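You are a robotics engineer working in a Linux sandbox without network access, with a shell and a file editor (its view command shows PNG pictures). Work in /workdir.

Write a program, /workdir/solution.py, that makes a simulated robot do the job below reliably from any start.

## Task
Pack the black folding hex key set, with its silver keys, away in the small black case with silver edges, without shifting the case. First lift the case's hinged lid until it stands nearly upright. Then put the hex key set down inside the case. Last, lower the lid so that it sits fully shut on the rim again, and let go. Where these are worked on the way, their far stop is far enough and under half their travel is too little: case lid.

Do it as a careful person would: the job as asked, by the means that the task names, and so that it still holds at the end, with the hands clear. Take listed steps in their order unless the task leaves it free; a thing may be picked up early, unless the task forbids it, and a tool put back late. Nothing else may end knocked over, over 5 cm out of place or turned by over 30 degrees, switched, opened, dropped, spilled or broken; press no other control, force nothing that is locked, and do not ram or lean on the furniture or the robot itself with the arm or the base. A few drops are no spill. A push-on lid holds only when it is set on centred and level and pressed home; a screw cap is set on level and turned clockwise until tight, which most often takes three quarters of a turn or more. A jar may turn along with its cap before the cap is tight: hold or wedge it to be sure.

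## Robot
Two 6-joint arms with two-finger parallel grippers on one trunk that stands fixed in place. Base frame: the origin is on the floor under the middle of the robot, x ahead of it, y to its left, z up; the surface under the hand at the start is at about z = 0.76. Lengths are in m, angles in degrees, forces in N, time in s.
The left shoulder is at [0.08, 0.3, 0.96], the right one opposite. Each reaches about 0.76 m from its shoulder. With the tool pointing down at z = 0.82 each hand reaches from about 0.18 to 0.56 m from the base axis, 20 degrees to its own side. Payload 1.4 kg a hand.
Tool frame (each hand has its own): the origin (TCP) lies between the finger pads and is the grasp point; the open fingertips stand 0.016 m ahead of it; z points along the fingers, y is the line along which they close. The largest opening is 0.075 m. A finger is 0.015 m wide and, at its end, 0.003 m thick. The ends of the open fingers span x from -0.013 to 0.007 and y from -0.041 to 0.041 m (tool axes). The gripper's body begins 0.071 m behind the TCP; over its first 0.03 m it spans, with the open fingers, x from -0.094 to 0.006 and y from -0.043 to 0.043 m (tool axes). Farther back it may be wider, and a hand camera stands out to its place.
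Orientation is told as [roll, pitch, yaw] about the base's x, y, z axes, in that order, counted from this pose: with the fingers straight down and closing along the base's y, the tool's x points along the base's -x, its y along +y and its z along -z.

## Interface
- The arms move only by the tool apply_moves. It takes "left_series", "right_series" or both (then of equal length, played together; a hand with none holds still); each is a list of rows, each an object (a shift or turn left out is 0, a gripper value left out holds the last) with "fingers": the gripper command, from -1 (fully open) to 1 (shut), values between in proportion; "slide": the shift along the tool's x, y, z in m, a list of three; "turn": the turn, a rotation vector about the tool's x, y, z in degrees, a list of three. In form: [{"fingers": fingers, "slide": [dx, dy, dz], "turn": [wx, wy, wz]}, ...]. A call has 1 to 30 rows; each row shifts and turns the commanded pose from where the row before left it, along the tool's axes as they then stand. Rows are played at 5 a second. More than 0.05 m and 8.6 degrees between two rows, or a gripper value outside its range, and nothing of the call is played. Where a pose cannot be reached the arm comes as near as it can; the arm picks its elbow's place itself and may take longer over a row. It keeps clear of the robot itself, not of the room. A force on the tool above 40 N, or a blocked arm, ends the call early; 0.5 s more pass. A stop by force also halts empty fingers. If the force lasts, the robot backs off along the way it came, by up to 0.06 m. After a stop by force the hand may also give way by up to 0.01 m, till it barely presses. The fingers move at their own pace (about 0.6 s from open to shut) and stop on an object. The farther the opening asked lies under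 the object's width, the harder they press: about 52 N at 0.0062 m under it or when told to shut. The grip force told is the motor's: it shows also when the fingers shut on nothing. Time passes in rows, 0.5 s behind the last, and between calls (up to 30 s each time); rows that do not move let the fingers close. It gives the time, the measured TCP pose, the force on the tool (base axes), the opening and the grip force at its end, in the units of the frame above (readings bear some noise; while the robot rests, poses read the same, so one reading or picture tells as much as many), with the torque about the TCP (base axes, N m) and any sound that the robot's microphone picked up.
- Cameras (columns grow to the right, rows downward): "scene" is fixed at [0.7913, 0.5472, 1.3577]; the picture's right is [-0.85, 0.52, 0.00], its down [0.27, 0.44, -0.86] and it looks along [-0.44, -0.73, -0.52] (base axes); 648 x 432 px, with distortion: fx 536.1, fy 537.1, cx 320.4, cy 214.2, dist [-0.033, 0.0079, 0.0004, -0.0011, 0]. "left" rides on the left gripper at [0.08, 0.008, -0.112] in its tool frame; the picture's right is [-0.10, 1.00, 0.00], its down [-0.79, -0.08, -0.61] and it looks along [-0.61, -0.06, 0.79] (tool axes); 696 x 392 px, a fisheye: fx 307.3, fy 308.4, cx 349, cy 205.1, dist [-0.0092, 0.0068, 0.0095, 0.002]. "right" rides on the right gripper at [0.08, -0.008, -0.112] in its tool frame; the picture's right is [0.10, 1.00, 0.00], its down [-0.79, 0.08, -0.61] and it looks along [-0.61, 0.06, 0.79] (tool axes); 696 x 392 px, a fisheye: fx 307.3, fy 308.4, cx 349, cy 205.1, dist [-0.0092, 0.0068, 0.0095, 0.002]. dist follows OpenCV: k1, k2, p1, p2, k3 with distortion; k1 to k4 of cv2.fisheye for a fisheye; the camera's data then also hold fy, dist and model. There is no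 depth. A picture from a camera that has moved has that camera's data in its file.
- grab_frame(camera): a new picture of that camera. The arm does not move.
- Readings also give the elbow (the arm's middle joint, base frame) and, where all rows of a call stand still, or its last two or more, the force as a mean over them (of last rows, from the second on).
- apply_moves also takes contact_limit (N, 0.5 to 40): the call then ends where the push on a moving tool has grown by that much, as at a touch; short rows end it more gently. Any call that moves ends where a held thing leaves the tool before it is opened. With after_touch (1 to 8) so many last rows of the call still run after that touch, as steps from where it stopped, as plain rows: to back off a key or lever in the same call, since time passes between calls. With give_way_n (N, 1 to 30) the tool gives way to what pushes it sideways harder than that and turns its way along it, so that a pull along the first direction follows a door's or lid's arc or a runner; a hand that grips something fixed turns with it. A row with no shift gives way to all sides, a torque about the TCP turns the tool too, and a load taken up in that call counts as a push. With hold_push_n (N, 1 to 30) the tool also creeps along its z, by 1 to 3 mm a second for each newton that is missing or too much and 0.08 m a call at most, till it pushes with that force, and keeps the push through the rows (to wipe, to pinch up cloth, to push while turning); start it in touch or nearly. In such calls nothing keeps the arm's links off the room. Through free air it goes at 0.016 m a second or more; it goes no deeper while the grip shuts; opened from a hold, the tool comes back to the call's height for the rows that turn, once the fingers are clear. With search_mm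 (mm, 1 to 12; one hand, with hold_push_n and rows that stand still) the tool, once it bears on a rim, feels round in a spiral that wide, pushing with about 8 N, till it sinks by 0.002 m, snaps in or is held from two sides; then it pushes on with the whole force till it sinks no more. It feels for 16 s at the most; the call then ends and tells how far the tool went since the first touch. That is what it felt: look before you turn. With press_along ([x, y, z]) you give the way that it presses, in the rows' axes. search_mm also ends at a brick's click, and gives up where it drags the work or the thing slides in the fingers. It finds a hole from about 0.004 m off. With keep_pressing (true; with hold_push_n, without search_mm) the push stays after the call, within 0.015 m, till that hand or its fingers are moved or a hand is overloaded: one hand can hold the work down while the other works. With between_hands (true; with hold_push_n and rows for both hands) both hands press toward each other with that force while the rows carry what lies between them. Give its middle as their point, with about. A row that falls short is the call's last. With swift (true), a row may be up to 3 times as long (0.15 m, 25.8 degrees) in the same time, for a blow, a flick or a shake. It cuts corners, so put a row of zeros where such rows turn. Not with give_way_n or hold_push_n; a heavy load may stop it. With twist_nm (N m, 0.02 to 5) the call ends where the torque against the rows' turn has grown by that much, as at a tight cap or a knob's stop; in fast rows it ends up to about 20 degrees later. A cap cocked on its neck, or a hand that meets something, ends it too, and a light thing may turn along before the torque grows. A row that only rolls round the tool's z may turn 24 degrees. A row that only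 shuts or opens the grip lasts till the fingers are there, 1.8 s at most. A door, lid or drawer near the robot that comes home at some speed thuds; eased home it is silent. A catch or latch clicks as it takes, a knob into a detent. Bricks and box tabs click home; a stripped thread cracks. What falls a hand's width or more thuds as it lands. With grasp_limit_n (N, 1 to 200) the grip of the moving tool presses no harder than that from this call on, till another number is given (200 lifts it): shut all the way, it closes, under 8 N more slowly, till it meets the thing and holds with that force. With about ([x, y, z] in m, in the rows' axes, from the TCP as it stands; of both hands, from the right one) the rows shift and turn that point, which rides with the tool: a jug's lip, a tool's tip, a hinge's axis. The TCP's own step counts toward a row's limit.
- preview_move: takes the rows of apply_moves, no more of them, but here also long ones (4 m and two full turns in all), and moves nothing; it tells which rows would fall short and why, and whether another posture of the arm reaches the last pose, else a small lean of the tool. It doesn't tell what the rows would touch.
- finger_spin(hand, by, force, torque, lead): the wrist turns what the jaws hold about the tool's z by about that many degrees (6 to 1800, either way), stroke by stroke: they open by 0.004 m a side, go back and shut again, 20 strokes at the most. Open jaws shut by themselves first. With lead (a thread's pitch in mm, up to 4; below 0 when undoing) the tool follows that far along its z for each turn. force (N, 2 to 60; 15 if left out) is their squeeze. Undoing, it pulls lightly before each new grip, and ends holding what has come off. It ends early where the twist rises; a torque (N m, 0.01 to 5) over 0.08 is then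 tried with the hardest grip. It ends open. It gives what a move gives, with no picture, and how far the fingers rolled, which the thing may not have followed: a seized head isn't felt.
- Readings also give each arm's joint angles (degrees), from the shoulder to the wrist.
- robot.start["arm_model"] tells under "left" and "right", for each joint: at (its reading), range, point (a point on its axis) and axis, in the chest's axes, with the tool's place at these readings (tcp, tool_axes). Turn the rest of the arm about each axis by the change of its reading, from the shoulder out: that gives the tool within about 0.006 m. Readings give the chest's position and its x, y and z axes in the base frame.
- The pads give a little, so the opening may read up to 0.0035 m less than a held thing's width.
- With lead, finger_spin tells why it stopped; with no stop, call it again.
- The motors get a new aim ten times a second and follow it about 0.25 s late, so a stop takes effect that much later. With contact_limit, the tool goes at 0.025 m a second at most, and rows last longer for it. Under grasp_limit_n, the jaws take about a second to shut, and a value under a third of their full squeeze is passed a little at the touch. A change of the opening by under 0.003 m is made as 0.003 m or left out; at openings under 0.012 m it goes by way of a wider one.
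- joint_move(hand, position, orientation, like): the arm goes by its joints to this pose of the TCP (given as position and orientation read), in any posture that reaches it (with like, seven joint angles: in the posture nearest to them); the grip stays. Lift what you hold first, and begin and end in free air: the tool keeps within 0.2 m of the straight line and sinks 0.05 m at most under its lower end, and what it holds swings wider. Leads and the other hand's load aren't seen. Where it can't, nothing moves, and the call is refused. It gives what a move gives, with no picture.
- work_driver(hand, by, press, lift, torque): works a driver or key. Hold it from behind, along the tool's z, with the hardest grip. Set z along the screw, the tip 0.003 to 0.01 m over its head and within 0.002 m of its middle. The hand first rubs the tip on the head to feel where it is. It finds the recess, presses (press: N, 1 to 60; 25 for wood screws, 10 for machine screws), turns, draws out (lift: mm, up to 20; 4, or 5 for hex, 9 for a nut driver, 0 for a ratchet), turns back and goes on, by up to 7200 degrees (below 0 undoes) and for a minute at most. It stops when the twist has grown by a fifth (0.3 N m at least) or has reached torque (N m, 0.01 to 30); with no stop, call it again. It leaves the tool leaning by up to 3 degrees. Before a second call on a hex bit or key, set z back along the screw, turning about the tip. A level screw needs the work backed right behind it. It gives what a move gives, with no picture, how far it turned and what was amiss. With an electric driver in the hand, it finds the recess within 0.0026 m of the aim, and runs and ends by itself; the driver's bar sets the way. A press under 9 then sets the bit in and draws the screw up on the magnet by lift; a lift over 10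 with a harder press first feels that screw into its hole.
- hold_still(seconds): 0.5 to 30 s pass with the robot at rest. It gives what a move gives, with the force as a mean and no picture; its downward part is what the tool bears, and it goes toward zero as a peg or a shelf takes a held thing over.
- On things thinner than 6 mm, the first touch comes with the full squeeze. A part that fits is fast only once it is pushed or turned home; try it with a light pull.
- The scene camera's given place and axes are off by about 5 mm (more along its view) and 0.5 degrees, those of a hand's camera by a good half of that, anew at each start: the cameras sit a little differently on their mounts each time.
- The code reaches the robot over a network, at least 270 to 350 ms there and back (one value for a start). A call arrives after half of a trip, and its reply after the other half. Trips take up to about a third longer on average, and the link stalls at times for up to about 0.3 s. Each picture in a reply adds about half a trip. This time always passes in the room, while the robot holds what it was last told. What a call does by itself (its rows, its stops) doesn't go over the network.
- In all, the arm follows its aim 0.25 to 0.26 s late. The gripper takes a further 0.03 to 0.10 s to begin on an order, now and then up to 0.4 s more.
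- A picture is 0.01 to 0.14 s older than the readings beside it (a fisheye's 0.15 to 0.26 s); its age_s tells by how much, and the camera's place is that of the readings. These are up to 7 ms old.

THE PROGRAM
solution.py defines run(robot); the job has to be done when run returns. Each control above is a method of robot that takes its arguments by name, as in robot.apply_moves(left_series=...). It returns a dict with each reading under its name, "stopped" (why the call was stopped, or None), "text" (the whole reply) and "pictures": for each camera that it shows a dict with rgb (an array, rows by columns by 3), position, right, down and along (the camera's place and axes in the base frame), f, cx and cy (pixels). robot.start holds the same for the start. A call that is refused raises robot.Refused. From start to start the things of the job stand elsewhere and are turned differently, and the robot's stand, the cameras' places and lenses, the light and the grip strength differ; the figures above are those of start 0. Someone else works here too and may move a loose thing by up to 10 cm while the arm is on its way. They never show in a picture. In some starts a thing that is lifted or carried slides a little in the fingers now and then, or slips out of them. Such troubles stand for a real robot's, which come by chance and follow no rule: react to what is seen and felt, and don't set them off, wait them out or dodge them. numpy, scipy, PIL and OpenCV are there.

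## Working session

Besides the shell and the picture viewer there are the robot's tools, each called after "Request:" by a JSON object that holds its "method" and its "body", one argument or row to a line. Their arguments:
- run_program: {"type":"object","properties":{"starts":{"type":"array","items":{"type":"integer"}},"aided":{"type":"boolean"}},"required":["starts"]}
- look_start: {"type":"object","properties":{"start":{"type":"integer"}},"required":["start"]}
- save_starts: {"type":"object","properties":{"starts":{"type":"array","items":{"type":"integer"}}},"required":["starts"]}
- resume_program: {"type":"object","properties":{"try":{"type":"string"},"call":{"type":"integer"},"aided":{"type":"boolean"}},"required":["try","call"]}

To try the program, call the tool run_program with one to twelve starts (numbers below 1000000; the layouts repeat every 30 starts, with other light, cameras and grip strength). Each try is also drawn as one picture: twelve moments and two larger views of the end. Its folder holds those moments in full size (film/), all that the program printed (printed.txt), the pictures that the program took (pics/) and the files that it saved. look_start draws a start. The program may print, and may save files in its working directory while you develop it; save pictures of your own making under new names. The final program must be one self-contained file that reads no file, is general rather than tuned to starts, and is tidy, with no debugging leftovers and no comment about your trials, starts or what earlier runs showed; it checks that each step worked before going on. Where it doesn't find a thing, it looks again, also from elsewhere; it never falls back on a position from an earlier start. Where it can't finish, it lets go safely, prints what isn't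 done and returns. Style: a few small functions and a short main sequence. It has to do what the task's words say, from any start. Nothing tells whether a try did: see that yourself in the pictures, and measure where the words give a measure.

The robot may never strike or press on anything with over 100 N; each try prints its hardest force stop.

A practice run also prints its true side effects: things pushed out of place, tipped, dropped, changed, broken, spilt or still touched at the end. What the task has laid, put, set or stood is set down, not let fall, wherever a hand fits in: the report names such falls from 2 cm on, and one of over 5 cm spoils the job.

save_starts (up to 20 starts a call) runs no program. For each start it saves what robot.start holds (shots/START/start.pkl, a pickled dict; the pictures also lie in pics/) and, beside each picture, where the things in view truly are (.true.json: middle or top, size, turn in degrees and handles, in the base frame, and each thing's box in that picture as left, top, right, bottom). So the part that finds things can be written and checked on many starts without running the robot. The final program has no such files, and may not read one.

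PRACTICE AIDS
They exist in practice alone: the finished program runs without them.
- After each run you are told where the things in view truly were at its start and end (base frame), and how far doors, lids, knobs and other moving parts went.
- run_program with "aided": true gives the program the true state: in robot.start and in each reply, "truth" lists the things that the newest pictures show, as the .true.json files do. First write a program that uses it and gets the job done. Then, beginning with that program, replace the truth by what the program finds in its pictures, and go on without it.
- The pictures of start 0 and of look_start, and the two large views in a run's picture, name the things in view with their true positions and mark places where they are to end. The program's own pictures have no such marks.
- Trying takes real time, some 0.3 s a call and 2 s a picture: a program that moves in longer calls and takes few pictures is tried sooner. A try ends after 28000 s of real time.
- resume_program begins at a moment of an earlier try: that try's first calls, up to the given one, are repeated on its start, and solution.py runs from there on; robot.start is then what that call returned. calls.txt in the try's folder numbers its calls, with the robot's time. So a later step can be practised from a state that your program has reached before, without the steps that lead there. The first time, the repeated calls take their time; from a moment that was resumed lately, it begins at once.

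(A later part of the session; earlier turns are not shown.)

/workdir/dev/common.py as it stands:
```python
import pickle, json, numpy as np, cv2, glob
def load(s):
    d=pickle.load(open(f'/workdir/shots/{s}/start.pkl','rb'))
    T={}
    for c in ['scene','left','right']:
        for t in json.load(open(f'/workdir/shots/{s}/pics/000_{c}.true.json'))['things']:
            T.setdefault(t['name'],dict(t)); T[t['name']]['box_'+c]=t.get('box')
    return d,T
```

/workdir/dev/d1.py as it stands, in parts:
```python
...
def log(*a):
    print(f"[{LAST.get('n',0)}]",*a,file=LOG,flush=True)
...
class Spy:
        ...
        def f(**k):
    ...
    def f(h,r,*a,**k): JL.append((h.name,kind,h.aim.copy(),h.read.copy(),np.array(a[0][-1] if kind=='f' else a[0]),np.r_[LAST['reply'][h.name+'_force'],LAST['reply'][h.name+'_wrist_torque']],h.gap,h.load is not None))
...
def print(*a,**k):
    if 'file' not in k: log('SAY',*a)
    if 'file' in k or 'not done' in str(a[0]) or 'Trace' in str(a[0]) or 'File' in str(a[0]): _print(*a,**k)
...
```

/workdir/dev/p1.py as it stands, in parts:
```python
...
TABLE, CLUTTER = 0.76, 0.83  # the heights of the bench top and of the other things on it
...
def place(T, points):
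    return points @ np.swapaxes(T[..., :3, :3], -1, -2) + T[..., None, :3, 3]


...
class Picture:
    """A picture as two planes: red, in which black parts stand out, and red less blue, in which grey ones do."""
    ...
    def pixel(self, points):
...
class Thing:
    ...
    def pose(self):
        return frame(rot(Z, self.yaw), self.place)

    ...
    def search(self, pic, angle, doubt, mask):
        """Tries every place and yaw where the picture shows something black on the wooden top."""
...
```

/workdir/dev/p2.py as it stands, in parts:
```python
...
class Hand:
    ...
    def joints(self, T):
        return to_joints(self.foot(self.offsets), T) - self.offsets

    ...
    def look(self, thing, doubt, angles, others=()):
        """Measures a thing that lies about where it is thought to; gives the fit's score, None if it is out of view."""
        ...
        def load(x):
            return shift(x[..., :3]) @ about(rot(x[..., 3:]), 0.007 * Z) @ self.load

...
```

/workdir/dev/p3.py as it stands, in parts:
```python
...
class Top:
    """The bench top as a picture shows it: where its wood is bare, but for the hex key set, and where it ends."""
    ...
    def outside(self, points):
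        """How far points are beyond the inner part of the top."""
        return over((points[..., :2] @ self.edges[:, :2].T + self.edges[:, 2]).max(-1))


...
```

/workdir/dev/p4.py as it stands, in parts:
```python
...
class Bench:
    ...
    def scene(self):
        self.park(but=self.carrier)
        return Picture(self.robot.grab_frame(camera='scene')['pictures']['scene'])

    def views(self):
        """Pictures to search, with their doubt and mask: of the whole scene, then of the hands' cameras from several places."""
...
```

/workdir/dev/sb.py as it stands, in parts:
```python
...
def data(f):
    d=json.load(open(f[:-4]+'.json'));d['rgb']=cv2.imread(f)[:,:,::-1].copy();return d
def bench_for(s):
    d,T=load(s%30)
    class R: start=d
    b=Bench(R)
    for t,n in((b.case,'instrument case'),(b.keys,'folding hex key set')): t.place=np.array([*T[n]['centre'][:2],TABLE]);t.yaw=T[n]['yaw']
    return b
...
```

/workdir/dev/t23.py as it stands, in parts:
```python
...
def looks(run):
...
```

```bash
cd /workdir && grep -v "  move" runs/041_start319/log.txt | cut -c1-150 | sed -E 's/ hex \[.*//' | head -42; echo ======; grep -v "  move" runs/041_start317/log.txt | sed -n '/pickplan/,$p' | cut -c1-190 | head -50
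```

```text
[3] search case 0 q0.94 [600.0 -72.3 760.4 27.4 0.0 0.0 0.0 0.0]
[4] search hex key set 0 q0.71 [396.9 -8.6 760.0 361.0 -0.0 0.0 0.0 0.0]
[5] r travel [40.0 8.0 107.0 19.0 4.0 -6.0] [0.0 -0.4 0.3 0.5 -0.4 0.3] 
[7] r hex  12 q0.78 [2.2 1.1 -0.2 0.5 -1.3 -0.1 2.0 0.0] a0.0 lid -0 case [0.0 0.0 0.0] y0
[9] plan draw left 2.6 86.0 [0.2 -57.6 0.0 0.3 1.0 8.8]
[9] l grip 0.075 {} -> 0.0751 lid -0 case [0.0 0.0 0.0] y0
[10] l travel [-31.0 47.0 42.0 40.0 -13.0 16.0] [0.1 -0.5 1.4 -1.7 0.3 -0.4] 
[12] l case 12 q0.21 [-16.0 -26.9 1.8 0.1 5.8 0.2 -1.7 0.0] a0.0 lid -0 case [-62.2 -2.0 0.0] y0
[14] search case 0 q0.78 [537.7 -124.3 763.2 384.2 -3.5 -5.5 0.5 0.0]
[14] SAY opening the lid: the case was not where it had been
[14] plan draw left 2.2 86.0 [2.2 -54.4 0.0 0.3 1.0 9.0]
[14] l grip 0.075 {} -> 0.0751 lid -0 case [-62.2 -2.0 0.0] y0
[15] l travel [-38.0 43.0 48.0 38.0 -10.0 12.0] [-0.2 1.3 -1.5 0.8 -0.2 0.2] 
[17] l case 12 q0.89 [6.7 16.8 0.5 1.5 7.7 -1.4 0.9 0.0] a0.0 lid -0 case [-62.2 -2.0 0.0] y0
[17] SAY opening the lid: the case stands the other way round
[17] plan pinch left 1.6 47.300000000000004 [0.0 50.6 0.0 -0.0 -1.0 0.0]
[17] l grip 0.075 {} -> 0.0751 lid -0 case [-62.2 -2.0 0.0] y0
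[18] l travel [-37.0 34.0 63.0 24.0 -13.0 22.0] [-0.2 0.5 -0.5 0.2 0.4 -0.4] 
[20] l case 12 q0.77 [0.1 0.4 -0.2 0.4 0.0 -0.2 -0.1 0.0] a0.0 lid -0 case [-62.2 -2.0 0.0] y0
[21] l grip 0.034 {} -> 0.0337 lid -0 case [-62.2 -2.0 0.0] y0
[22] l travel [-30.0 35.0 69.0 8.0 -24.0 22.0] [-0.1 -0.8 -0.8 0.8 0.5 -0.1] 
[25] l case 3 q0.72 [-2.2 -2.4 -2.2 -0.0 -0.1 -0.1 -0.4 0.0] a0.0 lid -0 case [-62.2 -2.0 0.0] y0
[28] l case 3 q0.74 [-1.1 -0.9 -1.6 -0.1 -0.1 -0.0 -0.1 0.0] a0.0 lid -0 case [-62.2 -2.0 0.0] y0
[31] l grip 0 {'force': 4.5} -> 0.0 lid -0 case [-61.8 -3.4 0.0] y-1
[31] SAY opening the lid: the fingers missed the tab
[32] plan pinch left 1.6 47.300000000000004 [-0.0 49.8 0.0 -0.0 -1.0 0.0]
[33] l grip 0.075 {} -> 0.0751 lid -0 case [-61.8 -3.4 0.0] y-1
[35] l travel [-59.0 37.0 63.0 22.0 31.0 18.0] [-0.0 -0.1 0.1 -0.2 -0.4 -0.2] 
[37] l case 12 q0.77 [2.0 2.3 -0.9 0.3 0.1 -0.4 0.0 -24.4] a0.6 lid -0 case [-61.8 -3.4 0.0] y-1
[38] l grip 0.034 {} -> 0.0337 lid -0 case [-61.8 -3.4 0.0] y-1
[41] l travel [-31.0 35.0 69.0 7.0 -23.0 22.0] [-0.1 -0.8 0.8 -0.6 0.2 -0.4] 
[44] l case 3 q0.80 [-0.7 -1.4 -0.3 -0.2 -0.0 0.1 -0.1 -1.5] a-0.9 lid -0 case [-61.8 -3.4 0.0] y-1
[47] l case 3 q0.75 [-0.6 -1.0 -0.6 -0.1 -0.1 0.1 -0.0 0.0] a-0.9 lid -0 case [-61.8 -3.4 0.0] y-1
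[50] l grip 0 {'force': 4.5} -> 0.0 lid -0 case [-60.5 -5.2 0.0] y-2
[50] SAY opening the lid: the fingers missed the tab
[51] plan pinch left 1.6 46.885501589921056 [0.0 50.2 0.0 -0.0 -1.0 0.0]
[52] l grip 0.075 {} -> 0.0749 lid -0 case [-60.5 -5.2 0.0] y-2
[54] l travel [-54.0 36.0 62.0 25.0 21.0 20.0] [-0.0 -0.8 -0.0 -0.0 -0.2 -0.1] 
[56] l case 12 q0.80 [2.7 0.9 -1.0 -0.7 -0.1 0.0 -0.1 0.2] a0.2 lid -0 case [-60.5 -5.2 0.0] y-2
[57] l grip 0.034 {} -> 0.0344 lid -0 case [-60.5 -5.2 0.0] y-2
[59] l travel [-30.0 36.0 67.0 9.0 -24.0 24.0] [-0.1 -1.1 0.5 -0.6 0.1 -0.1] 
[62] l case 3 q0.78 [-0.5 -1.6 0.1 -0.2 0.1 0.1 -0.1 -1.1] a-0.9 lid -0 case [-60.5 -5.2 0.0] y-2
======
[97] pickplan left 15.3 [-28.0 -37.0 0.5 4.4 0.0 2.2 8.5 41.9 3.9 0.1]
[98] l grip 0.075 {} -> 0.0746 lid 85 case [72.6 -19.3 0.0] y1 hex [-138.8 -98.3 10.0] y14 t0
[99] l travel [-12.0 51.0 37.0 60.0 -24.0 66.0] [0.2 -0.7 1.1 -1.0 0.4 0.0] 
[101] l hex  12 q0.83 [-2.2 0.8 -0.9 -0.7 -0.1 -0.2 -0.2 0.0] a0.0 lid 85 case [72.6 -19.3 0.0] y1 hex [-138.8 -98.3 10.0] y14 t0
[101] pickplan left 15.0 [-36.4 -34.8 0.7 1.6 0.0 1.8 9.4 41.8 1.9 -0.0]
[102] l grip 0.04934204775678822 {} -> 0.0497 lid 85 case [72.6 -19.3 0.0] y1 hex [-138.8 -98.3 10.0] y14 t0
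[103] l travel [-5.0 62.0 32.0 61.0 -34.0 81.0] [-0.1 -0.6 1.8 -1.1 0.7 -0.5] 
[105] l hex  3 q0.83 [1.6 1.3 -0.4 0.2 -0.1 -0.4 0.2 0.0] a0.0 lid 85 case [72.6 -19.3 0.0] y1 hex [-138.8 -98.3 10.0] y14 t0
[109] l hex  3 q0.84 [1.2 0.8 0.6 0.0 0.1 0.0 0.0 0.0] a0.0 lid 85 case [72.6 -19.3 0.0] y1 hex [-138.8 -98.3 10.0] y14 t0
[113] l hex  3 q0.81 [-0.6 -1.6 0.3 -0.1 -0.1 -0.0 -0.1 0.0] a0.0 lid 85 case [72.6 -19.3 0.0] y1 hex [-138.8 -98.3 10.0] y14 t0
[116] l grip 0 {} -> 0.0305 lid 85 case [72.6 -19.3 0.0] y1 hex [-138.8 -98.3 10.0] y14 t0
[121] l load q0.82 [2.0 0.0 0.9 0.1 4.1 -0.0]  lid 85 case [72.6 -19.3 0.0] y1 hex [-170.5 -113.6 48.0] y14 t5
[121] placing [0.6 10.9 41.9 -0.2 -0.7] low 59 mid [-0.2 -0.7 84.9]
[123] STOP stopped (left hand): the held thing left the tool; the commanded pose is now the measured one
[123] SAY putting the hex key set in: stopped (left hand): the held thing left the tool; the commanded pose is now the measured one
[126] search hex key set 0 q0.12 [834.0 -185.6 760.0 -71.5 0.0 0.0 -0.0 0.0]
[126] search hex key set 90 q0.00 [601.0 181.0 760.0 -135.0 0.0 -0.0 -0.0 90.0]
[126] search hex key set -90 q0.18 [571.8 145.4 760.0 232.8 -0.0 -0.0 0.0 -90.0]
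[126] search hex key set 180 q0.19 [779.4 -352.3 760.0 -52.6 -0.0 -0.0 0.0 180.0]
[127] l travel [-45  -5  95  45   0   0] [0.2 -0.6 0.4 -0.4 0.2 -0.7] 
[129] search hex key set 0 q0.00 [484.3 -389.5 760.0 225.5 -0.0 -0.3 -0.3 0.0]
[129] search hex key set 90 q0.16 [668.4 312.1 760.0 30.4 0.1 -0.2 0.4 90.0]
[129] search hex key set -90 q0.14 [674.7 314.0 760.0 388.5 -0.1 0.5 -0.4 -90.0]
[129] search hex key set 180 q0.17 [679.7 323.8 760.0 367.0 -0.0 -0.2 -0.0 180.0]
[131] r travel [45 -5 95 45  0  0] [0.0 -0.4 0.5 -0.3 0.1 0.1] 
[133] search hex key set 0 q0.12 [794.9 -131.3 760.0 182.3 0.1 -0.1 -0.4 0.0]
[133] search hex key set 90 q0.29 [668.6 -122.5 760.0 184.0 0.1 0.0 0.0 90.0]
[133] search hex key set -90 q0.33 [656.7 -122.8 760.0 184.0 0.1 -0.7 -0.0 -90.0]
[133] search hex key set 180 q0.16 [663.2 -132.2 760.0 175.6 -0.0 -0.2 -0.5 180.0]
[135] l travel [-20  -5  95  45   0   0] [0.1 -0.7 0.7 -0.8 0.1 -0.4] 
[137] search hex key set 0 q0.32 [674.0 342.5 760.0 18.0 -0.1 -0.3 0.4 0.0]
[137] search hex key set 90 q0.39 [638.2 -425.5 760.0 266.2 -0.4 -0.3 0.1 90.0]
[137] search hex key set -90 q0.50 [641.6 -386.5 760.0 -58.0 0.7 -0.1 -0.1 -90.0]
[137] search hex key set 180 q0.28 [681.5 315.1 760.0 287.4 0.0 0.3 -0.1 180.0]
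[139] r travel [20 -5 95 45  0  0] [0.0 -0.6 0.9 -0.7 -0.1 0.0] 
[141] search hex key set 0 q0.17 [675.2 -140.4 760.0 343.3 0.1 0.5 0.2 0.0]
[141] search hex key set 90 q0.22 [665.6 -140.1 760.0 494.5 0.3 -0.5 0.5 90.0]
[141] search hex key set -90 q0.29 [659.4 -123.5 760.0 194.9 -0.0 -0.3 0.2 -90.0]
[141] search hex key set 180 q0.19 [670.0 -124.1 760.0 544.3 -0.3 0.5 -0.2 180.0]
[143] l travel [-45  20  65  50   0   0] [0.1 -0.6 0.2 -0.3 0.2 -0.5] 
[145] search hex key set 0 q0.00 [772.5 -196.5 760.0 239.1 -0.1 0.2 -0.4 0.0]
[145] search hex key set 90 q0.20 [521.1 -293.5 760.0 182.0 -0.3 0.2 -0.0 90.0]
[145] search hex key set -90 q0.26 [509.8 -285.0 760.0 40.4 -1.1 0.9 0.7 -90.0]
[145] search hex key set 180 q0.00 [506.3 -388.5 760.0 -7.0 -0.1 -0.5 0.1 180.0]
[147] r travel [45 20 65 50  0  0] [-0.1 -0.6 0.7 -0.6 -0.0 0.0] 
[149] search hex key set 0 q0.18 [801.9 -145.5 760.0 186.3 -0.2 -0.2 -0.1 0.0]
[149] search hex key set 90 q0.00 [847.4 -140.5 760.0 172.4 1.1 0.0 -0.2 90.0]
[149] search hex key set -90 q0.12 [606.7 -56.7 760.0 77.7 0.1 0.3 -0.5 -90.0]
[149] search hex key set 180 q0.14 [666.4 -160.8 760.0 267.9 -0.0 0.4 0.1 180.0]
[151] l travel [-20  20  65  50   0   0] [0.2 -0.6 1.1 -1.1 0.0 -0.2] 
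```

```bash
cd /workdir/dev && sed -n '116,124p' ../runs/041_start317/calls.txt; cat > t77.py <<'E'
from sb import *
import pickle
b=bench_for(317);h=b.hands[0]
J=pickle.load(open('/workdir/runs/041_start317/joints.pkl','rb'));idx=[i for i,j in enumerate(J) if j[7]]
for j in J[idx[0]-1:idx[-1]+3]: print(j[0],j[1],j[3],h.pose(j[3])[:3,3]*1e3)
p=sorted(glob.glob('/workdir/runs/041_start317/pics/*scene.png'));pic=Picture(data(p[2]));top=Top(pic,b.keys)
print([ (f.split('/')[-1]) for f in p])
ims=[]
pic=Picture(data(p[-3] if len(p)>5 else p[-1]));im=pic.data['rgb'][:,:,::-1].copy()
for c in Top.CELLS[(top.outside(Top.CELLS)>0)&(top.outside(Top.CELLS)<0.004)]: cv2.circle(im,tuple(pic.pixel(c).astype(int).tolist()),1,(0,255,0),-1)
for j in J[idx[0]-1:idx[-1]+2]: cv2.circle(im,tuple(pic.pixel(np.r_[h.pose(j[3])[:2,3],TABLE]).astype(int).tolist()),4,(255,255,0),-1)
L=pickle.load(open('/workdir/runs/041_start319/looks.pkl','rb'));hp=sorted(glob.glob('/workdir/runs/041_start319/pics/*left.png'))
v=cv2.imread('/workdir/runs/041_start319/views.png');cv2.imwrite('/workdir/viz/a.png',np.hstack([cv2.resize(im,(960,640)),np.vstack([v[:320,1280:1920],v[320:640,:640]])]))
E
python3 t77.py
```

```text
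116 225.4 s apply_moves
117 227.2 s hold_still
118 229.3 s apply_moves
119 231.1 s hold_still
120 232.9 s hold_still
121 233.2 s grab_frame
122 235.3 s joint_move
123 236.2 s joint_move
124 238.1 s hold_still
left f [-9 66.6 33.4 51.9 -33.3 76.6] [602 158 785]
left f [-5.6 61.8 32.8 60.1 -32.7 80.5] [595 194 826]
left j [-5.7 52.2 33 60.6 -32.3 80.5] [607 193 913]
left j [-0.30 -50.3 115 41.4 0.20 0.20] [292 299 1.07e+03]
left j [-44.8 -5.6 95.4 44.6 0.20 -0.70] [300 65.7 994]
['000_scene.png', '003_scene.png', '004_scene.png', '010_scene.png', '152_scene.png', '189_scene.png', '214_scene.png', '251_scene.png', '268_scene.png']
```

View /workdir/viz/a.png

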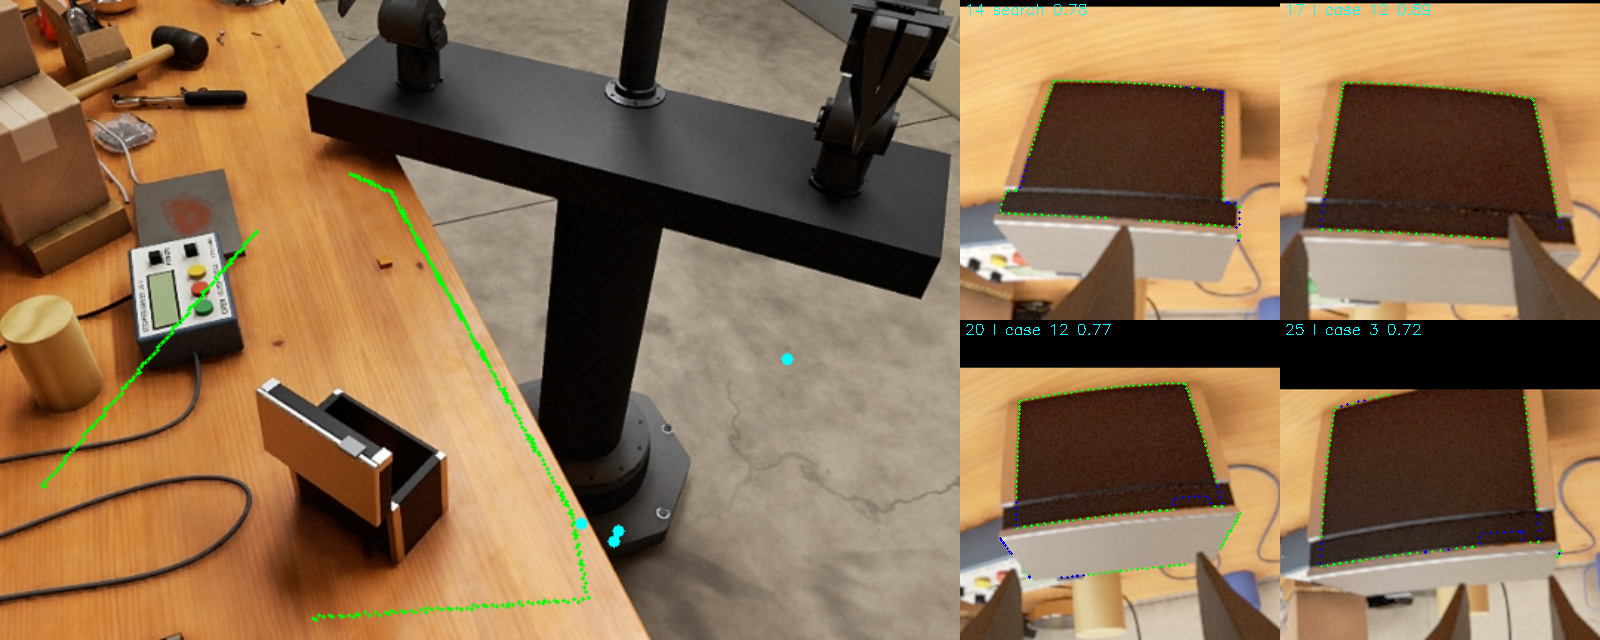

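```bash
cd /workdir/dev && python3 - <<'E'
import glob,re,numpy as np
for f in sorted(glob.glob('/workdir/runs/0[1-4]*/log.txt')):
    L=open(f).read().split('\n')
    for i,l in enumerate(L):
        if 'SAY putting' in l and ('left the tool' in l or 'slipped' in l):
            g=lambda s:re.search(r'hex \[([^]]*)\] y(-?\d+) t(\d+)',s)
            gi=max((k for k in range(i) if re.search(r'grip 0 \{\}',L[k])),default=None)
            if gi is None or not g(L[gi]): continue
            n=lambda s:int(re.match(r'\[(\d+)',s)[1])
            a=np.array(g(L[gi])[1].split(),float);af=next((g(x) for x in L[i:] if g(x) and ' hex ' in x[:14]),None)
            print(f.split('/')[3],'calls after grip',n(l)-n(L[gi]),re.search(r'row \d+|stopped \(|slipped',l)[0],'moved',af and (np.array(af[1].split(),float)-a).round(),af and af[3])
E
cat > t78.py <<'E'
from sb import *
import pickle
# first looks at the shut case: score of the true and of the reversed fit
part=int(sys.argv[1]);out=[]
for d in sorted(glob.glob('/workdir/runs/0[34]*/looks.pkl'))[part::2]:
    run=os.path.dirname(d) if 0 else d[:-10];s=int(run.split('start')[1]);L=pickle.load(open(d,'rb'))
    js={}
    for f in glob.glob(run+'/pics/*.json'):
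        if 'scene' not in f: js[tuple(json.load(open(f))['position'])]=f[:-5]+'.png'
    for r in [r for r in L if r['thing'][0]=='case' and r['doubt']>0.01 and r['truth'].get('case lid',{}).get('now',9)<2 and r['n']<30 and (r['score'] or 0)>0.5][:2]:
        f=js.get(tuple(np.round(r['data']['position'],4).tolist()))
        if f is None: continue
        b=bench_for(s);h=b.hands[r['hand']['name']=='right'];vars(h).update(r['hand']);h.read=None
        out.append((run.split('/')[-1],r['n'],f,r))
pickle.dump(out,open(f'/tmp/first{part}.pkl','wb'));print(len(out),out[0][3]['hand'].keys())
E
python3 t78.py 0; python3 t78.py 1
```

```text
018_start9 calls after grip 78 stopped ( moved [-344.   50.    5.] 90
021_start17 calls after grip 44 stopped ( moved None None
021_start17 calls after grip 77 slipped moved None None
026_start69 calls after grip 6 stopped ( moved [10. 26. -2.] 0
026_start69 calls after grip 6 stopped ( moved [-7. 43.  3.] 90
026_start69 calls after grip 14 stopped ( moved [-406.   43.   -8.] 0
026_start69 calls after grip 2 row 7 moved [-2. -1.  0.] 0
027_start69 calls after grip 2 row 5 moved [1. 5. 0.] 0
027_start72 calls after grip 6 stopped ( moved [-20.  44.   0.] 177
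028_start58 calls after grip 2 row 6 moved [ 1.  9. -3.] 0
028_start58 calls after grip 2 row 6 moved [-3. -2.  0.] 0
033_start140 calls after grip 6 stopped ( moved [17. 56.  3.] 90
033_start145 calls after grip 2 row 8 moved [-12.  23.  -1.] 0
034_start158 calls after grip 2 row 7 moved [-20.   3.  -1.] 0
035_start188 calls after grip 2 row 11 moved [41. 10. -1.] 0
041_start317 calls after grip 7 stopped ( moved [-295. -151. -760.] 179
29 dict_keys(['name', 'side', 'root', 'signs', 'zeros', 'read', 'gap', 'aim', 'bias', 'home', 'looked_from', 'offsets', 'play_left', 'mount', 'given_mount', 'mount_score', 'load', 'rest'])
28 dict_keys(['name', 'side', 'root', 'signs', 'zeros', 'read', 'gap', 'aim', 'bias', 'home', 'looked_from', 'offsets', 'play_left', 'mount', 'given_mount', 'mount_score', 'load', 'rest'])
```

```bash
cd /workdir/dev && cat > t79.py <<'E'
from sb import *
import pickle
part=int(sys.argv[1]);items=pickle.load(open(f'/tmp/first{part}.pkl','rb'));res=[]
for run,n,f,r in items:
    s=int(run.split('start')[1]);b=bench_for(s);h=b.hands[r['hand']['name']=='right'];c=b.case;ty=r['truth']['instrument case']['yaw'];sc=[]
    for flip in(0,180):
        vars(h).update(r['hand']);pic=Picture(data(f));pic.pose=h.pose()@h.mount;h.picture=lambda:pic
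        yaw=r['after'][1];yaw+=180*(abs((yaw-ty+180)%360-180)>90)
        c.place,c.yaw,c.angle,c.only_spotted=r['thing'][1].copy(),yaw+flip,0,False
        sc.append(h.look(c,0.012,[0]) or 0)
        if not flip: eye=place(inv(c.pose),pic.eye)[0]
    res.append((sc[0]-sc[1],run,n,sc[0],eye*1e3))
pickle.dump(res,open(f'/tmp/res{part}.pkl','wb'))
E
cat > t79b.py <<'E'
import pickle,numpy as np
r=sorted(pickle.load(open('/tmp/res0.pkl','rb'))+pickle.load(open('/tmp/res1.pkl','rb')),key=lambda a:a[0])
for a in r[:12]: print(f'{a[0]:.3f}',a[1],a[2],f'{a[3]:.2f}',a[4].round().tolist())
print('front',np.round(sorted(a[0] for a in r if a[4][1]<0),2).tolist());print('back',np.round(sorted(a[0] for a in r if a[4][1]>0),2).tolist())
E
export OMP_NUM_THREADS=1 OPENBLAS_NUM_THREADS=1; (python3 t79.py 0 & python3 t79.py 1; wait); python3 t79b.py
```

```text
-0.017 041_start319 17 0.88 [-48.0, 195.0, 208.0]
0.040 035_start205 8 0.93 [-55.0, 220.0, 200.0]
0.041 038_start301 18 0.67 [-12.0, 86.0, 266.0]
0.042 034_start173 8 0.87 [-37.0, 217.0, 186.0]
0.046 036_start173 8 0.87 [-35.0, 222.0, 188.0]
0.050 036_start205 8 0.93 [-56.0, 219.0, 200.0]
0.050 035_start203 16 0.88 [-36.0, 222.0, 191.0]
0.052 034_start170 8 0.91 [-20.0, 226.0, 216.0]
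0.053 033_start122 8 0.88 [-70.0, 207.0, 204.0]
0.054 033_start130 12 0.90 [-36.0, 194.0, 223.0]
0.060 040_start319 12 0.92 [-42.0, 217.0, 206.0]
0.065 037_start200 12 0.87 [-43.0, 193.0, 209.0]
front [0.08, 0.09, 0.11, 0.11, 0.11, 0.12, 0.12, 0.12, 0.13, 0.13, 0.13, 0.14, 0.14, 0.14, 0.15, 0.17]
back [-0.02, 0.04, 0.04, 0.04, 0.05, 0.05, 0.05, 0.05, 0.05, 0.05, 0.06, 0.06, 0.07, 0.07, 0.07, 0.07, 0.07, 0.07, 0.07, 0.07, 0.07, 0.08, 0.08, 0.08, 0.08, 0.08, 0.08, 0.08, 0.08, 0.09, 0.09, 0.09, 0.09, 0.09, 0.09, 0.1, 0.11, 0.11, 0.12, 0.12, 0.14]
```

```bash
cd /workdir; wc -l dev/p*.py; cat dev/p1.py
```

```text
  341 dev/p1.py
  233 dev/p2.py
  319 dev/p3.py
  324 dev/p4.py
 1217 total
"""Opens the small case, sets the hex key set down inside it and shuts the lid.

Things are found by fitting edge models to the pictures. Each contact is planned for the hand that reaches it best,
measured again with that hand's camera just before the touch, and checked afterwards.
"""
import cv2
import numpy as np
from numpy.linalg import inv, norm
from scipy.linalg import eigvalsh
from scipy.ndimage import distance_transform_edt, map_coordinates
from scipy.spatial import ConvexHull
from scipy.spatial.transform import Rotation

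X, Y, Z = np.eye(3)
TABLE, CLUTTER = 0.76, 0.83  # the heights of the bench top and of the other things on it
SIDES = 0.5  # farther to either side, taller things may stand
RANDOM = np.random.default_rng(0)


class Setback(Exception):
    """One attempt at a step went wrong; the step can be tried again."""


class NotFound(Setback):
    """A thing was not seen from any place."""


# ---------------------------------------------------------------- geometry

def unit(v):
    return v / (norm(v, axis=-1, keepdims=True) + 1e-12)


def rot(axis, degrees=1.0):
    v = np.asarray(axis, float) * np.asarray(degrees, float)[..., None]
    return Rotation.from_rotvec(v.reshape(-1, 3), degrees=True).as_matrix().reshape(v.shape + (3,))


def turn_of(R):
    return Rotation.from_matrix(R).as_rotvec(degrees=True)


def frame(R=np.eye(3), p=(0, 0, 0)):
    R, p = np.asarray(R), np.asarray(p)
    T = np.zeros(np.broadcast_shapes(R.shape[:-2], p.shape[:-1]) + (4, 4))
    T[..., :3, :3], T[..., :3, 3], T[..., 3, 3] = R, p, 1
    return T


def shift(p):
    return frame(p=p)


def about(R, point):
    return frame(R, point - (R @ point[..., None])[..., 0])


def place(T, points):
    return points @ np.swapaxes(T[..., :3, :3], -1, -2) + T[..., None, :3, 3]


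def grid(*axes):
    return np.stack(np.meshgrid(*axes, indexing='ij'), -1).reshape(-1, len(axes)).astype(float)


def over(value):
    return np.maximum(value, 0)


def on_top(points):
    return (np.abs(points[..., :2] - [0.525, 0]) < [0.325, 0.45]).all(-1)


def cheapest(cost, low, high, count):
    """The numbers between low and high with the least cost: random samples, then ever closer ones round the best."""
    low, high = np.array(low, float), np.array(high, float)
    x = RANDOM.uniform(low, high, (count, len(low)))
    for spread in (0.1, 0.06, 0.04, 0.02, 0.01, 0.005, 0):
        costs = np.concatenate([cost(part) for part in np.array_split(x, len(x) // 300 + 1)])
        best = x[costs.argsort()[:count // 100]]
        noise = RANDOM.normal(0, spread, (20 * len(best), len(low))) * (high - low)
        x = np.r_[best, np.clip(np.repeat(best, 20, 0) + noise, low, high)]
    return costs.min(), best[0]


def around(x, low, high):
    """Narrow bounds round the numbers x, within the wide ones."""
    reach = 0.04 * np.subtract(high, low)
    return np.maximum(x - reach, low), np.minimum(x + reach, high)


# ---------------------------------------------------------------- edge models in pictures

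AIR, BLACK, METAL, GREY, HIDDEN = range(5)


class Solid:
    """A convex part: its bounding planes, and points and directions along its edges."""

    def __init__(self, look, *corners):
        corners = np.concatenate(corners)
        self.look, self.planes = look, np.unique(ConvexHull(corners).equations.round(6), axis=0)
        on = np.abs(corners @ self.planes[:, :3].T + self.planes[:, 3]) < 1e-5
        points, along = [], []
        for i, j in zip(*np.nonzero(np.triu(on.astype(int) @ on.T >= 2, 1))):
            edge = corners[j] - corners[i]
            n = int(norm(edge) / 0.004) + 1
            points += [corners[i] + edge * (k + 0.5) / n for k in range(n)]
            along += [unit(edge)] * n
        self.points, self.along = np.array(points), np.array(along)

    def hit(self, origin, rays):
        """How far along each ray the part is met (9 where it is missed), and how squarely."""
        slope = rays @ self.planes[:, :3].T + 1e-12
        t = -(self.planes[:, :3] @ origin + self.planes[:, 3]) / slope
        enter, leave = np.where(slope < 0, t, 0), np.where(slope > 0, t, 9).min(1)
        face = np.arange(len(rays)), enter.argmax(1)
        return np.where(enter[face] < leave, enter[face], 9), -slope[face] / norm(rays, axis=1)


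class Picture:
    """A picture as two planes: red, in which black parts stand out, and red less blue, in which grey ones do."""

    def __init__(self, data):
        self.data = data
        self.pose = frame(np.stack([data[k] for k in ('right', 'down', 'along')], 1), data['position'])
        rgb = cv2.GaussianBlur(data['rgb'].astype(np.float32), (0, 0), 0.7)
        self.planes = red, warm = np.stack([rgb[..., 0], over(rgb[..., 0] - rgb[..., 2])])
        self.wood = ((warm > 0.25 * red) & (red > 0.5 * np.median(red))).astype(np.float32)

    @property
    def eye(self):
        return self.pose[:3, 3]

    def pixel(self, points):
        x, y, z = np.moveaxis((points - self.eye) @ self.pose[:3, :3], -1, 0)
        c, r = self.data, np.hypot(x, y) + 1e-9
        if c['model'] == 'fisheye':
            a, terms = np.minimum(np.arctan2(r, z), 1.5), c['dist']
        else:
            a, terms = np.minimum(r / np.maximum(z, 1e-6), 1.5), c['dist'][:2]
        scale = a * np.polyval([*terms[::-1], 1], a * a) / r
        return np.stack([c['cx'] + c['f'] * x * scale, c['cy'] + c['fy'] * y * scale], -1)

    def inside(self, uv):
        c = self.data
        framed = ((uv > 3) & (uv < np.array(c['rgb'].shape[1::-1]) - 4)).all(-1)
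        return framed & (np.hypot(uv[..., 0] - c['cx'], uv[..., 1] - c['cy']) < 1.08 * c['f'])

    def shows(self, marked, points):
        """Which points fall on marked pixels."""
        uv = self.pixel(points)
        return self.inside(uv) & (map_coordinates(marked, uv.T[::-1], order=0) > 0)

    def covered(self, points, scene):
        """Which points lie in or behind the solids of a scene."""
        rays = points - self.eye
        return np.any([rays[:, 0] > 9] + [s.hit(place(inv(T), self.eye)[0], rays @ T[:3, :3])[0] < 1 for solids, T in scene for s in solids], 0)

    def value(self, plane, uv, order=1):
        return map_coordinates(self.planes, np.broadcast_arrays(plane, uv[..., 1], uv[..., 0]), order=order, mode='nearest')


class Outline:
    """The edges of a scene, a list of (solids, pose), that show in a picture as a step from dark to light.

    Black faces count unless they are seen so flat that they mirror; grey ones count against the wooden top.
    """

    def __init__(self, pic, scene, count=9999):
        parts = [(g, s, T, inv(T)) for g, (solids, T) in enumerate(scene) for s in solids]
        drawn = [part for part in parts if part[1].look != HIDDEN]
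        group = np.concatenate([[g] * len(s.points) for g, s, _, _ in drawn])
        rays = np.concatenate([place(T, s.points) for _, s, T, _ in drawn]) - pic.eye
        along = np.concatenate([s.along @ T[:3, :3].T for _, s, T, _ in drawn])
        reach = norm(rays, axis=1)
        across = unit(np.cross(along, rays)) * reach[:, None] / pic.data['f']
        fan = np.concatenate([rays + k * across for k in (-1.7, -0.3, 0.3, 1.7, 0)])
        hits = np.array([s.hit(place(back, pic.eye)[0], fan @ back[:3, :3].T) for _, s, _, back in parts])
        first = hits[:, 0].argmin(0)
        (depth, square), first = hits[first, :, np.arange(len(fan))].T.reshape(2, 5, -1), first.reshape(5, -1)
        behind = pic.eye + rays * (TABLE - pic.eye[2]) / np.minimum(rays[:, 2:], -1e-6)
        looks = np.where(depth < 9, np.array([s.look for _, s, _, _ in parts])[first], AIR)[:4]
        black = (looks[1:3] == BLACK).any(0)
        dark = looks == np.where(black, BLACK, GREY)
        shown = (dark[0] == dark[1]) & (dark[1] != dark[2]) & (dark[2] == dark[3])
        shown &= np.where(black, np.where(dark[1], square[0], square[3]) > 0.2, (looks == AIR).any(0) & on_top(behind))
        shown &= (looks != HIDDEN).all(0) & (depth[4] > 1 - 0.002 / reach) & pic.inside(pic.pixel(rays + pic.eye))
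        shown &= shown.cumsum() % max(1, shown.sum() // count) == 0
        ends = pic.eye + np.stack([rays, rays + across * np.where(dark[1], 1, -1)[:, None]], 1)
        self.pic, self.plane, self.size = pic, np.where(black, 0, 1)[shown], shown.sum()
        self.local = [place(inv(T), ends[shown & (group == g)].reshape(-1, 3)) for g, (_, T) in enumerate(scene)]

    def pixels(self, scene):
        """Where the edges lie for other poses of the scene, and the way to their lighter side."""
        uv = self.pic.pixel(np.concatenate([place(T, p) for (_, T), p in zip(scene, self.local) if len(p)], -2))
        return uv[..., ::2, :], unit(uv[..., 1::2, :] - uv[..., ::2, :])

    def contrast(self, scene, *steps):
        uv, normal = self.pixels(scene)
        dark, light = (np.stack([self.pic.value(self.plane, uv + side * k * normal, 0) for k in steps]) for side in (-1, 1))
        return (np.clip((light - dark) / (light + dark + 25), -0.2, 0.5) * self.pic.inside(uv)).mean((0, -1))

    def offsets(self, uv, normal, span):
        """For each edge point: how far along its normal the picture's step lies, and how clear it is."""
        t = np.arange(-span - 2, span + 2.1, 0.5)
        line = self.pic.value(self.plane[:, None], uv[:, None] + t[:, None] * normal[:, None])
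        rise, level, t = line[:, 4:] - line[:, :-4], line[:, 4:] + line[:, :-4] + 25, t[3:-3]
        peak = (rise[:, 1:-1] >= rise[:, :-2]) & (rise[:, 1:-1] >= rise[:, 2:])
        clear = np.minimum(rise / level, 0.3)[:, 1:-1] / 0.3 * peak
        n, i = np.arange(len(uv)), (clear * np.exp(-0.7 * (t / span) ** 2)).argmax(1)
        a, b, c = rise[n, i], rise[n, i + 1], rise[n, i + 2]
        return t[i] + 0.25 * np.clip((a - c) / (a - 2 * b + c - 1e-6), -1, 1), np.clip(clear[n, i] * 2 - 0.4, 0, 1)


def fit(pic, model, prior, sigma, start, spans):
    """Adjusts the numbers of model(numbers) till its edges lie on the picture's. Gives a score, the numbers and the doubt left in them.

    The score is the share of edges found; it is low unless they are found in both directions of the picture.
    """
    x, sigma = np.array(start, float), np.asarray(sigma, float)
    for span in spans:
        edges = Outline(pic, model(x))
        if edges.size < 20:
            return 0.0, x, sigma
        uv, normal = edges.pixels(model(x))
        offset, clear = edges.offsets(uv, normal, span)
        J = ((edges.pixels(model(x + 0.01 * np.diag(sigma)))[0] - uv) * normal).sum(-1).T * 100
        step, pull = np.zeros(len(x)), (prior - x) / np.where(sigma > 0, sigma, np.inf)
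        for scale in (0.6, 0.4, 0.3, 0.3):
            w = 0.3 * clear / (1 + ((offset - J @ step) / (scale * span)) ** 2) ** 2
            step = np.linalg.solve(J.T * w @ J + np.eye(len(x)), J.T * w @ offset + pull)
        x += step * sigma
    found = clear * np.exp(-((offset - J @ step) / 1.5) ** 2)
    ways = normal.T * np.where(edges.plane, 0.4, 1)
    shares = eigvalsh(ways * found @ normal + 0.5 * np.eye(2), ways @ normal + np.eye(2))
    return float(np.sqrt(shares.prod())), x, sigma * np.sqrt(np.diag(inv(J.T * w @ J + np.eye(len(x)))))


def best_fit(pic, model, prior, sigma, starts, spans=(14, 10, 7, 5, 3, 2)):
    """The best of the fits from several starts; of two that are alike, the one nearer to what was expected."""
    results = [fit(pic, model, prior, sigma, x, spans) for x in starts]
    return max(results, key=lambda result: result[0] - 0.015 * norm((result[1] - prior) / np.add(sigma, 1e-9)) ** 2)


def peaks(scores, tries, apart, count):
    found = []
    for _ in range(count):
        found.append(tries[scores.argmax()])
        scores = np.where((np.abs(tries - found[-1]) < apart).all(1), -9, scores)
    return found


# ---------------------------------------------------------------- the things
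# The case's x runs along the hinge, its y from the front to the hinge; both things have their origin under their middle.

RIM, LID_TOP, FLOOR = 0.09, 0.11, 0.004
HALF = np.array([0.0675, 0.0376])
HINGE = np.array([0, 0.038, RIM])
KEYS_MIDDLE = np.array([0, 0, 0.0095])


def strip(i, j, heights):
    corners = HALF + [(-0.009, 0.0001), (0.0001, -0.009), (0.0018, 0.0018)]
    return Solid(METAL, [(i * x, j * y, z) for x, y in corners for z in heights])


def slab(look, heights, wider=0.0):
    return Solid(look, grid(*np.outer(HALF + wider, [-1, 1]), heights))


def side_plate(s):
    outline = [(-0.046, 0.003), (-0.043, 0), (0.042, 0), (0.047, 0.005), (0.047, 0.0135), (0.042, 0.0185), (-0.043, 0.0185), (-0.046, 0.0155)]
    return Solid(BLACK, [(x, s * y, z) for x, z in outline for y in (0.0113, 0.0154)])


BODY = [slab(BLACK, (0, RIM + 0.0001))] + [strip(i, j, (0, RIM)) for i in (-1, 1) for j in (-1, 1)]
LID = [slab(BLACK, (RIM - 0.0001, 0.105)), slab(METAL, (0.105, LID_TOP), 0.0003), slab(GREY, (LID_TOP, LID_TOP + 0.0001), 0.0003),
       Solid(GREY, grid((-0.05, -0.03), (-0.0415, -0.0377), (0.1, 0.1127))), strip(-1, -1, (RIM, 0.105)), strip(1, -1, (RIM, 0.105))]
KEYS = [side_plate(-1), side_plate(1), Solid(BLACK, grid((-0.0395, 0.0415), (-0.0144, 0.0144), (0, 0.0025))),
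        Solid(METAL, grid([0.0434], (-0.0095, 0.0095), (0.006, 0.0173)), grid([-0.009], [0.0095], (0.0295, 0.0325)),
              grid([-0.029], [-0.0095], (0.02, 0.025)))]


def hinged(angle):
    return about(rot(-X, angle), HINGE)


def rolled(angle):
    """The hex key set as it lies when it is rolled about its long axis."""
    return shift(0.006 * np.abs(np.sin(np.radians(angle)))[..., None] * Z) @ about(rot(X, angle), KEYS_MIDDLE)


class Thing:
    """What is known of a thing. Its angle is that of the lid, or the roll of the hex key set."""

    def __init__(self, name, parts, size, height, angle_doubt):
        self.name, self.parts, self.size, self.height, self.angle_doubt = name, parts, size, height, angle_doubt
        self.place, self.yaw, self.angle, self.angles, self.may_be = None, 0.0, 0.0, [0], on_top
        self.only_spotted = True  # till a hand's camera has measured it, it may stand the other way round
        self.refuted = []  # places where it was spotted but then not seen from close by

    @property
    def pose(self):
        return frame(rot(Z, self.yaw), self.place)

    def model(self, error, mask):
        """The scene for the numbers: place (3), yaw, three from which error() makes the camera's error, angle."""
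        return lambda x: self.parts(error(x[..., 4:7]) @ frame(rot(Z, x[..., 3]), x[..., :3]), x[..., 7]) + mask

    def search(self, pic, angle, doubt, mask):
        """Tries every place and yaw where the picture shows something black on the wooden top."""
        model, pitch, turn = self.model(lambda v: about(rot(v), pic.eye), mask), 0.003 + 0.025 * self.size, np.eye(8)[3]
        likely = cv2.erode(pic.planes[0], np.ones((int(self.size * 300),) * 2)) < 0.6 * np.median(pic.planes[0]) + 15
        likely &= cv2.blur(pic.wood, (int(self.size * 1000) + 30,) * 2) > 0.2

        def fitting(x):
            middles = x[:, :3] + 0.3 * self.size * Z
            return pic.shows(likely, middles) & ~pic.covered(middles, mask) & self.may_be(middles)

        def plausible(x):
            body = place(frame(rot(Z, x[3]), x[:3]), self.size * grid(np.linspace(-0.7, 0.7, 5), (-0.25, 0, 0.25), [0.3]))
            in_view = (self.may_be(body) & pic.inside(pic.pixel(body)) & ~pic.covered(body, mask)).mean() > 0.7
            return (fitting(x[None])[0] and in_view) * 0.8 ** sum(norm(x[:3] - at) < 0.04 for at in self.refuted)

        spots = grid(np.arange(0.2, 0.85, pitch), np.arange(-0.45, 0.45, pitch), [TABLE], *[[0]] * 4, [angle])
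        spots = spots[fitting(spots)]
        if not len(spots):
            return 0.0, None
        spots[:, 3] = np.degrees(np.arctan2(*(spots[:, :2] - pic.eye[:2]).T[::-1]))
        middle = spots[norm(pic.pixel(spots[:, :3]) - [pic.data['cx'], 0.7 * pic.data['cy']], axis=1).argmin()]
        turns, scores = np.arange(0, 360, 9)[:, None] * turn, []
        for t in turns:
            edges = Outline(pic, model(middle + t), 40)
            scores.append(edges.contrast(model(spots + t), pitch * 550) if edges.size else np.zeros(len(spots)))
        starts = peaks(np.concatenate(scores), np.concatenate(spots + turns[:, None]), [0.02, 0.02, 1, 25, 1, 1, 1, 1], 12)
        sigma = [0.02, 0.02, 0.002, 15, doubt, doubt, doubt, self.angle_doubt * (angle > 0)]
        results = [fit(pic, model, x, sigma, x, (6, 4, 3, 2)) for s in starts for x in (s, s + 180 * turn)]
        return max(((score * plausible(x), x) for score, x, _ in results), key=lambda result: result[0])
```

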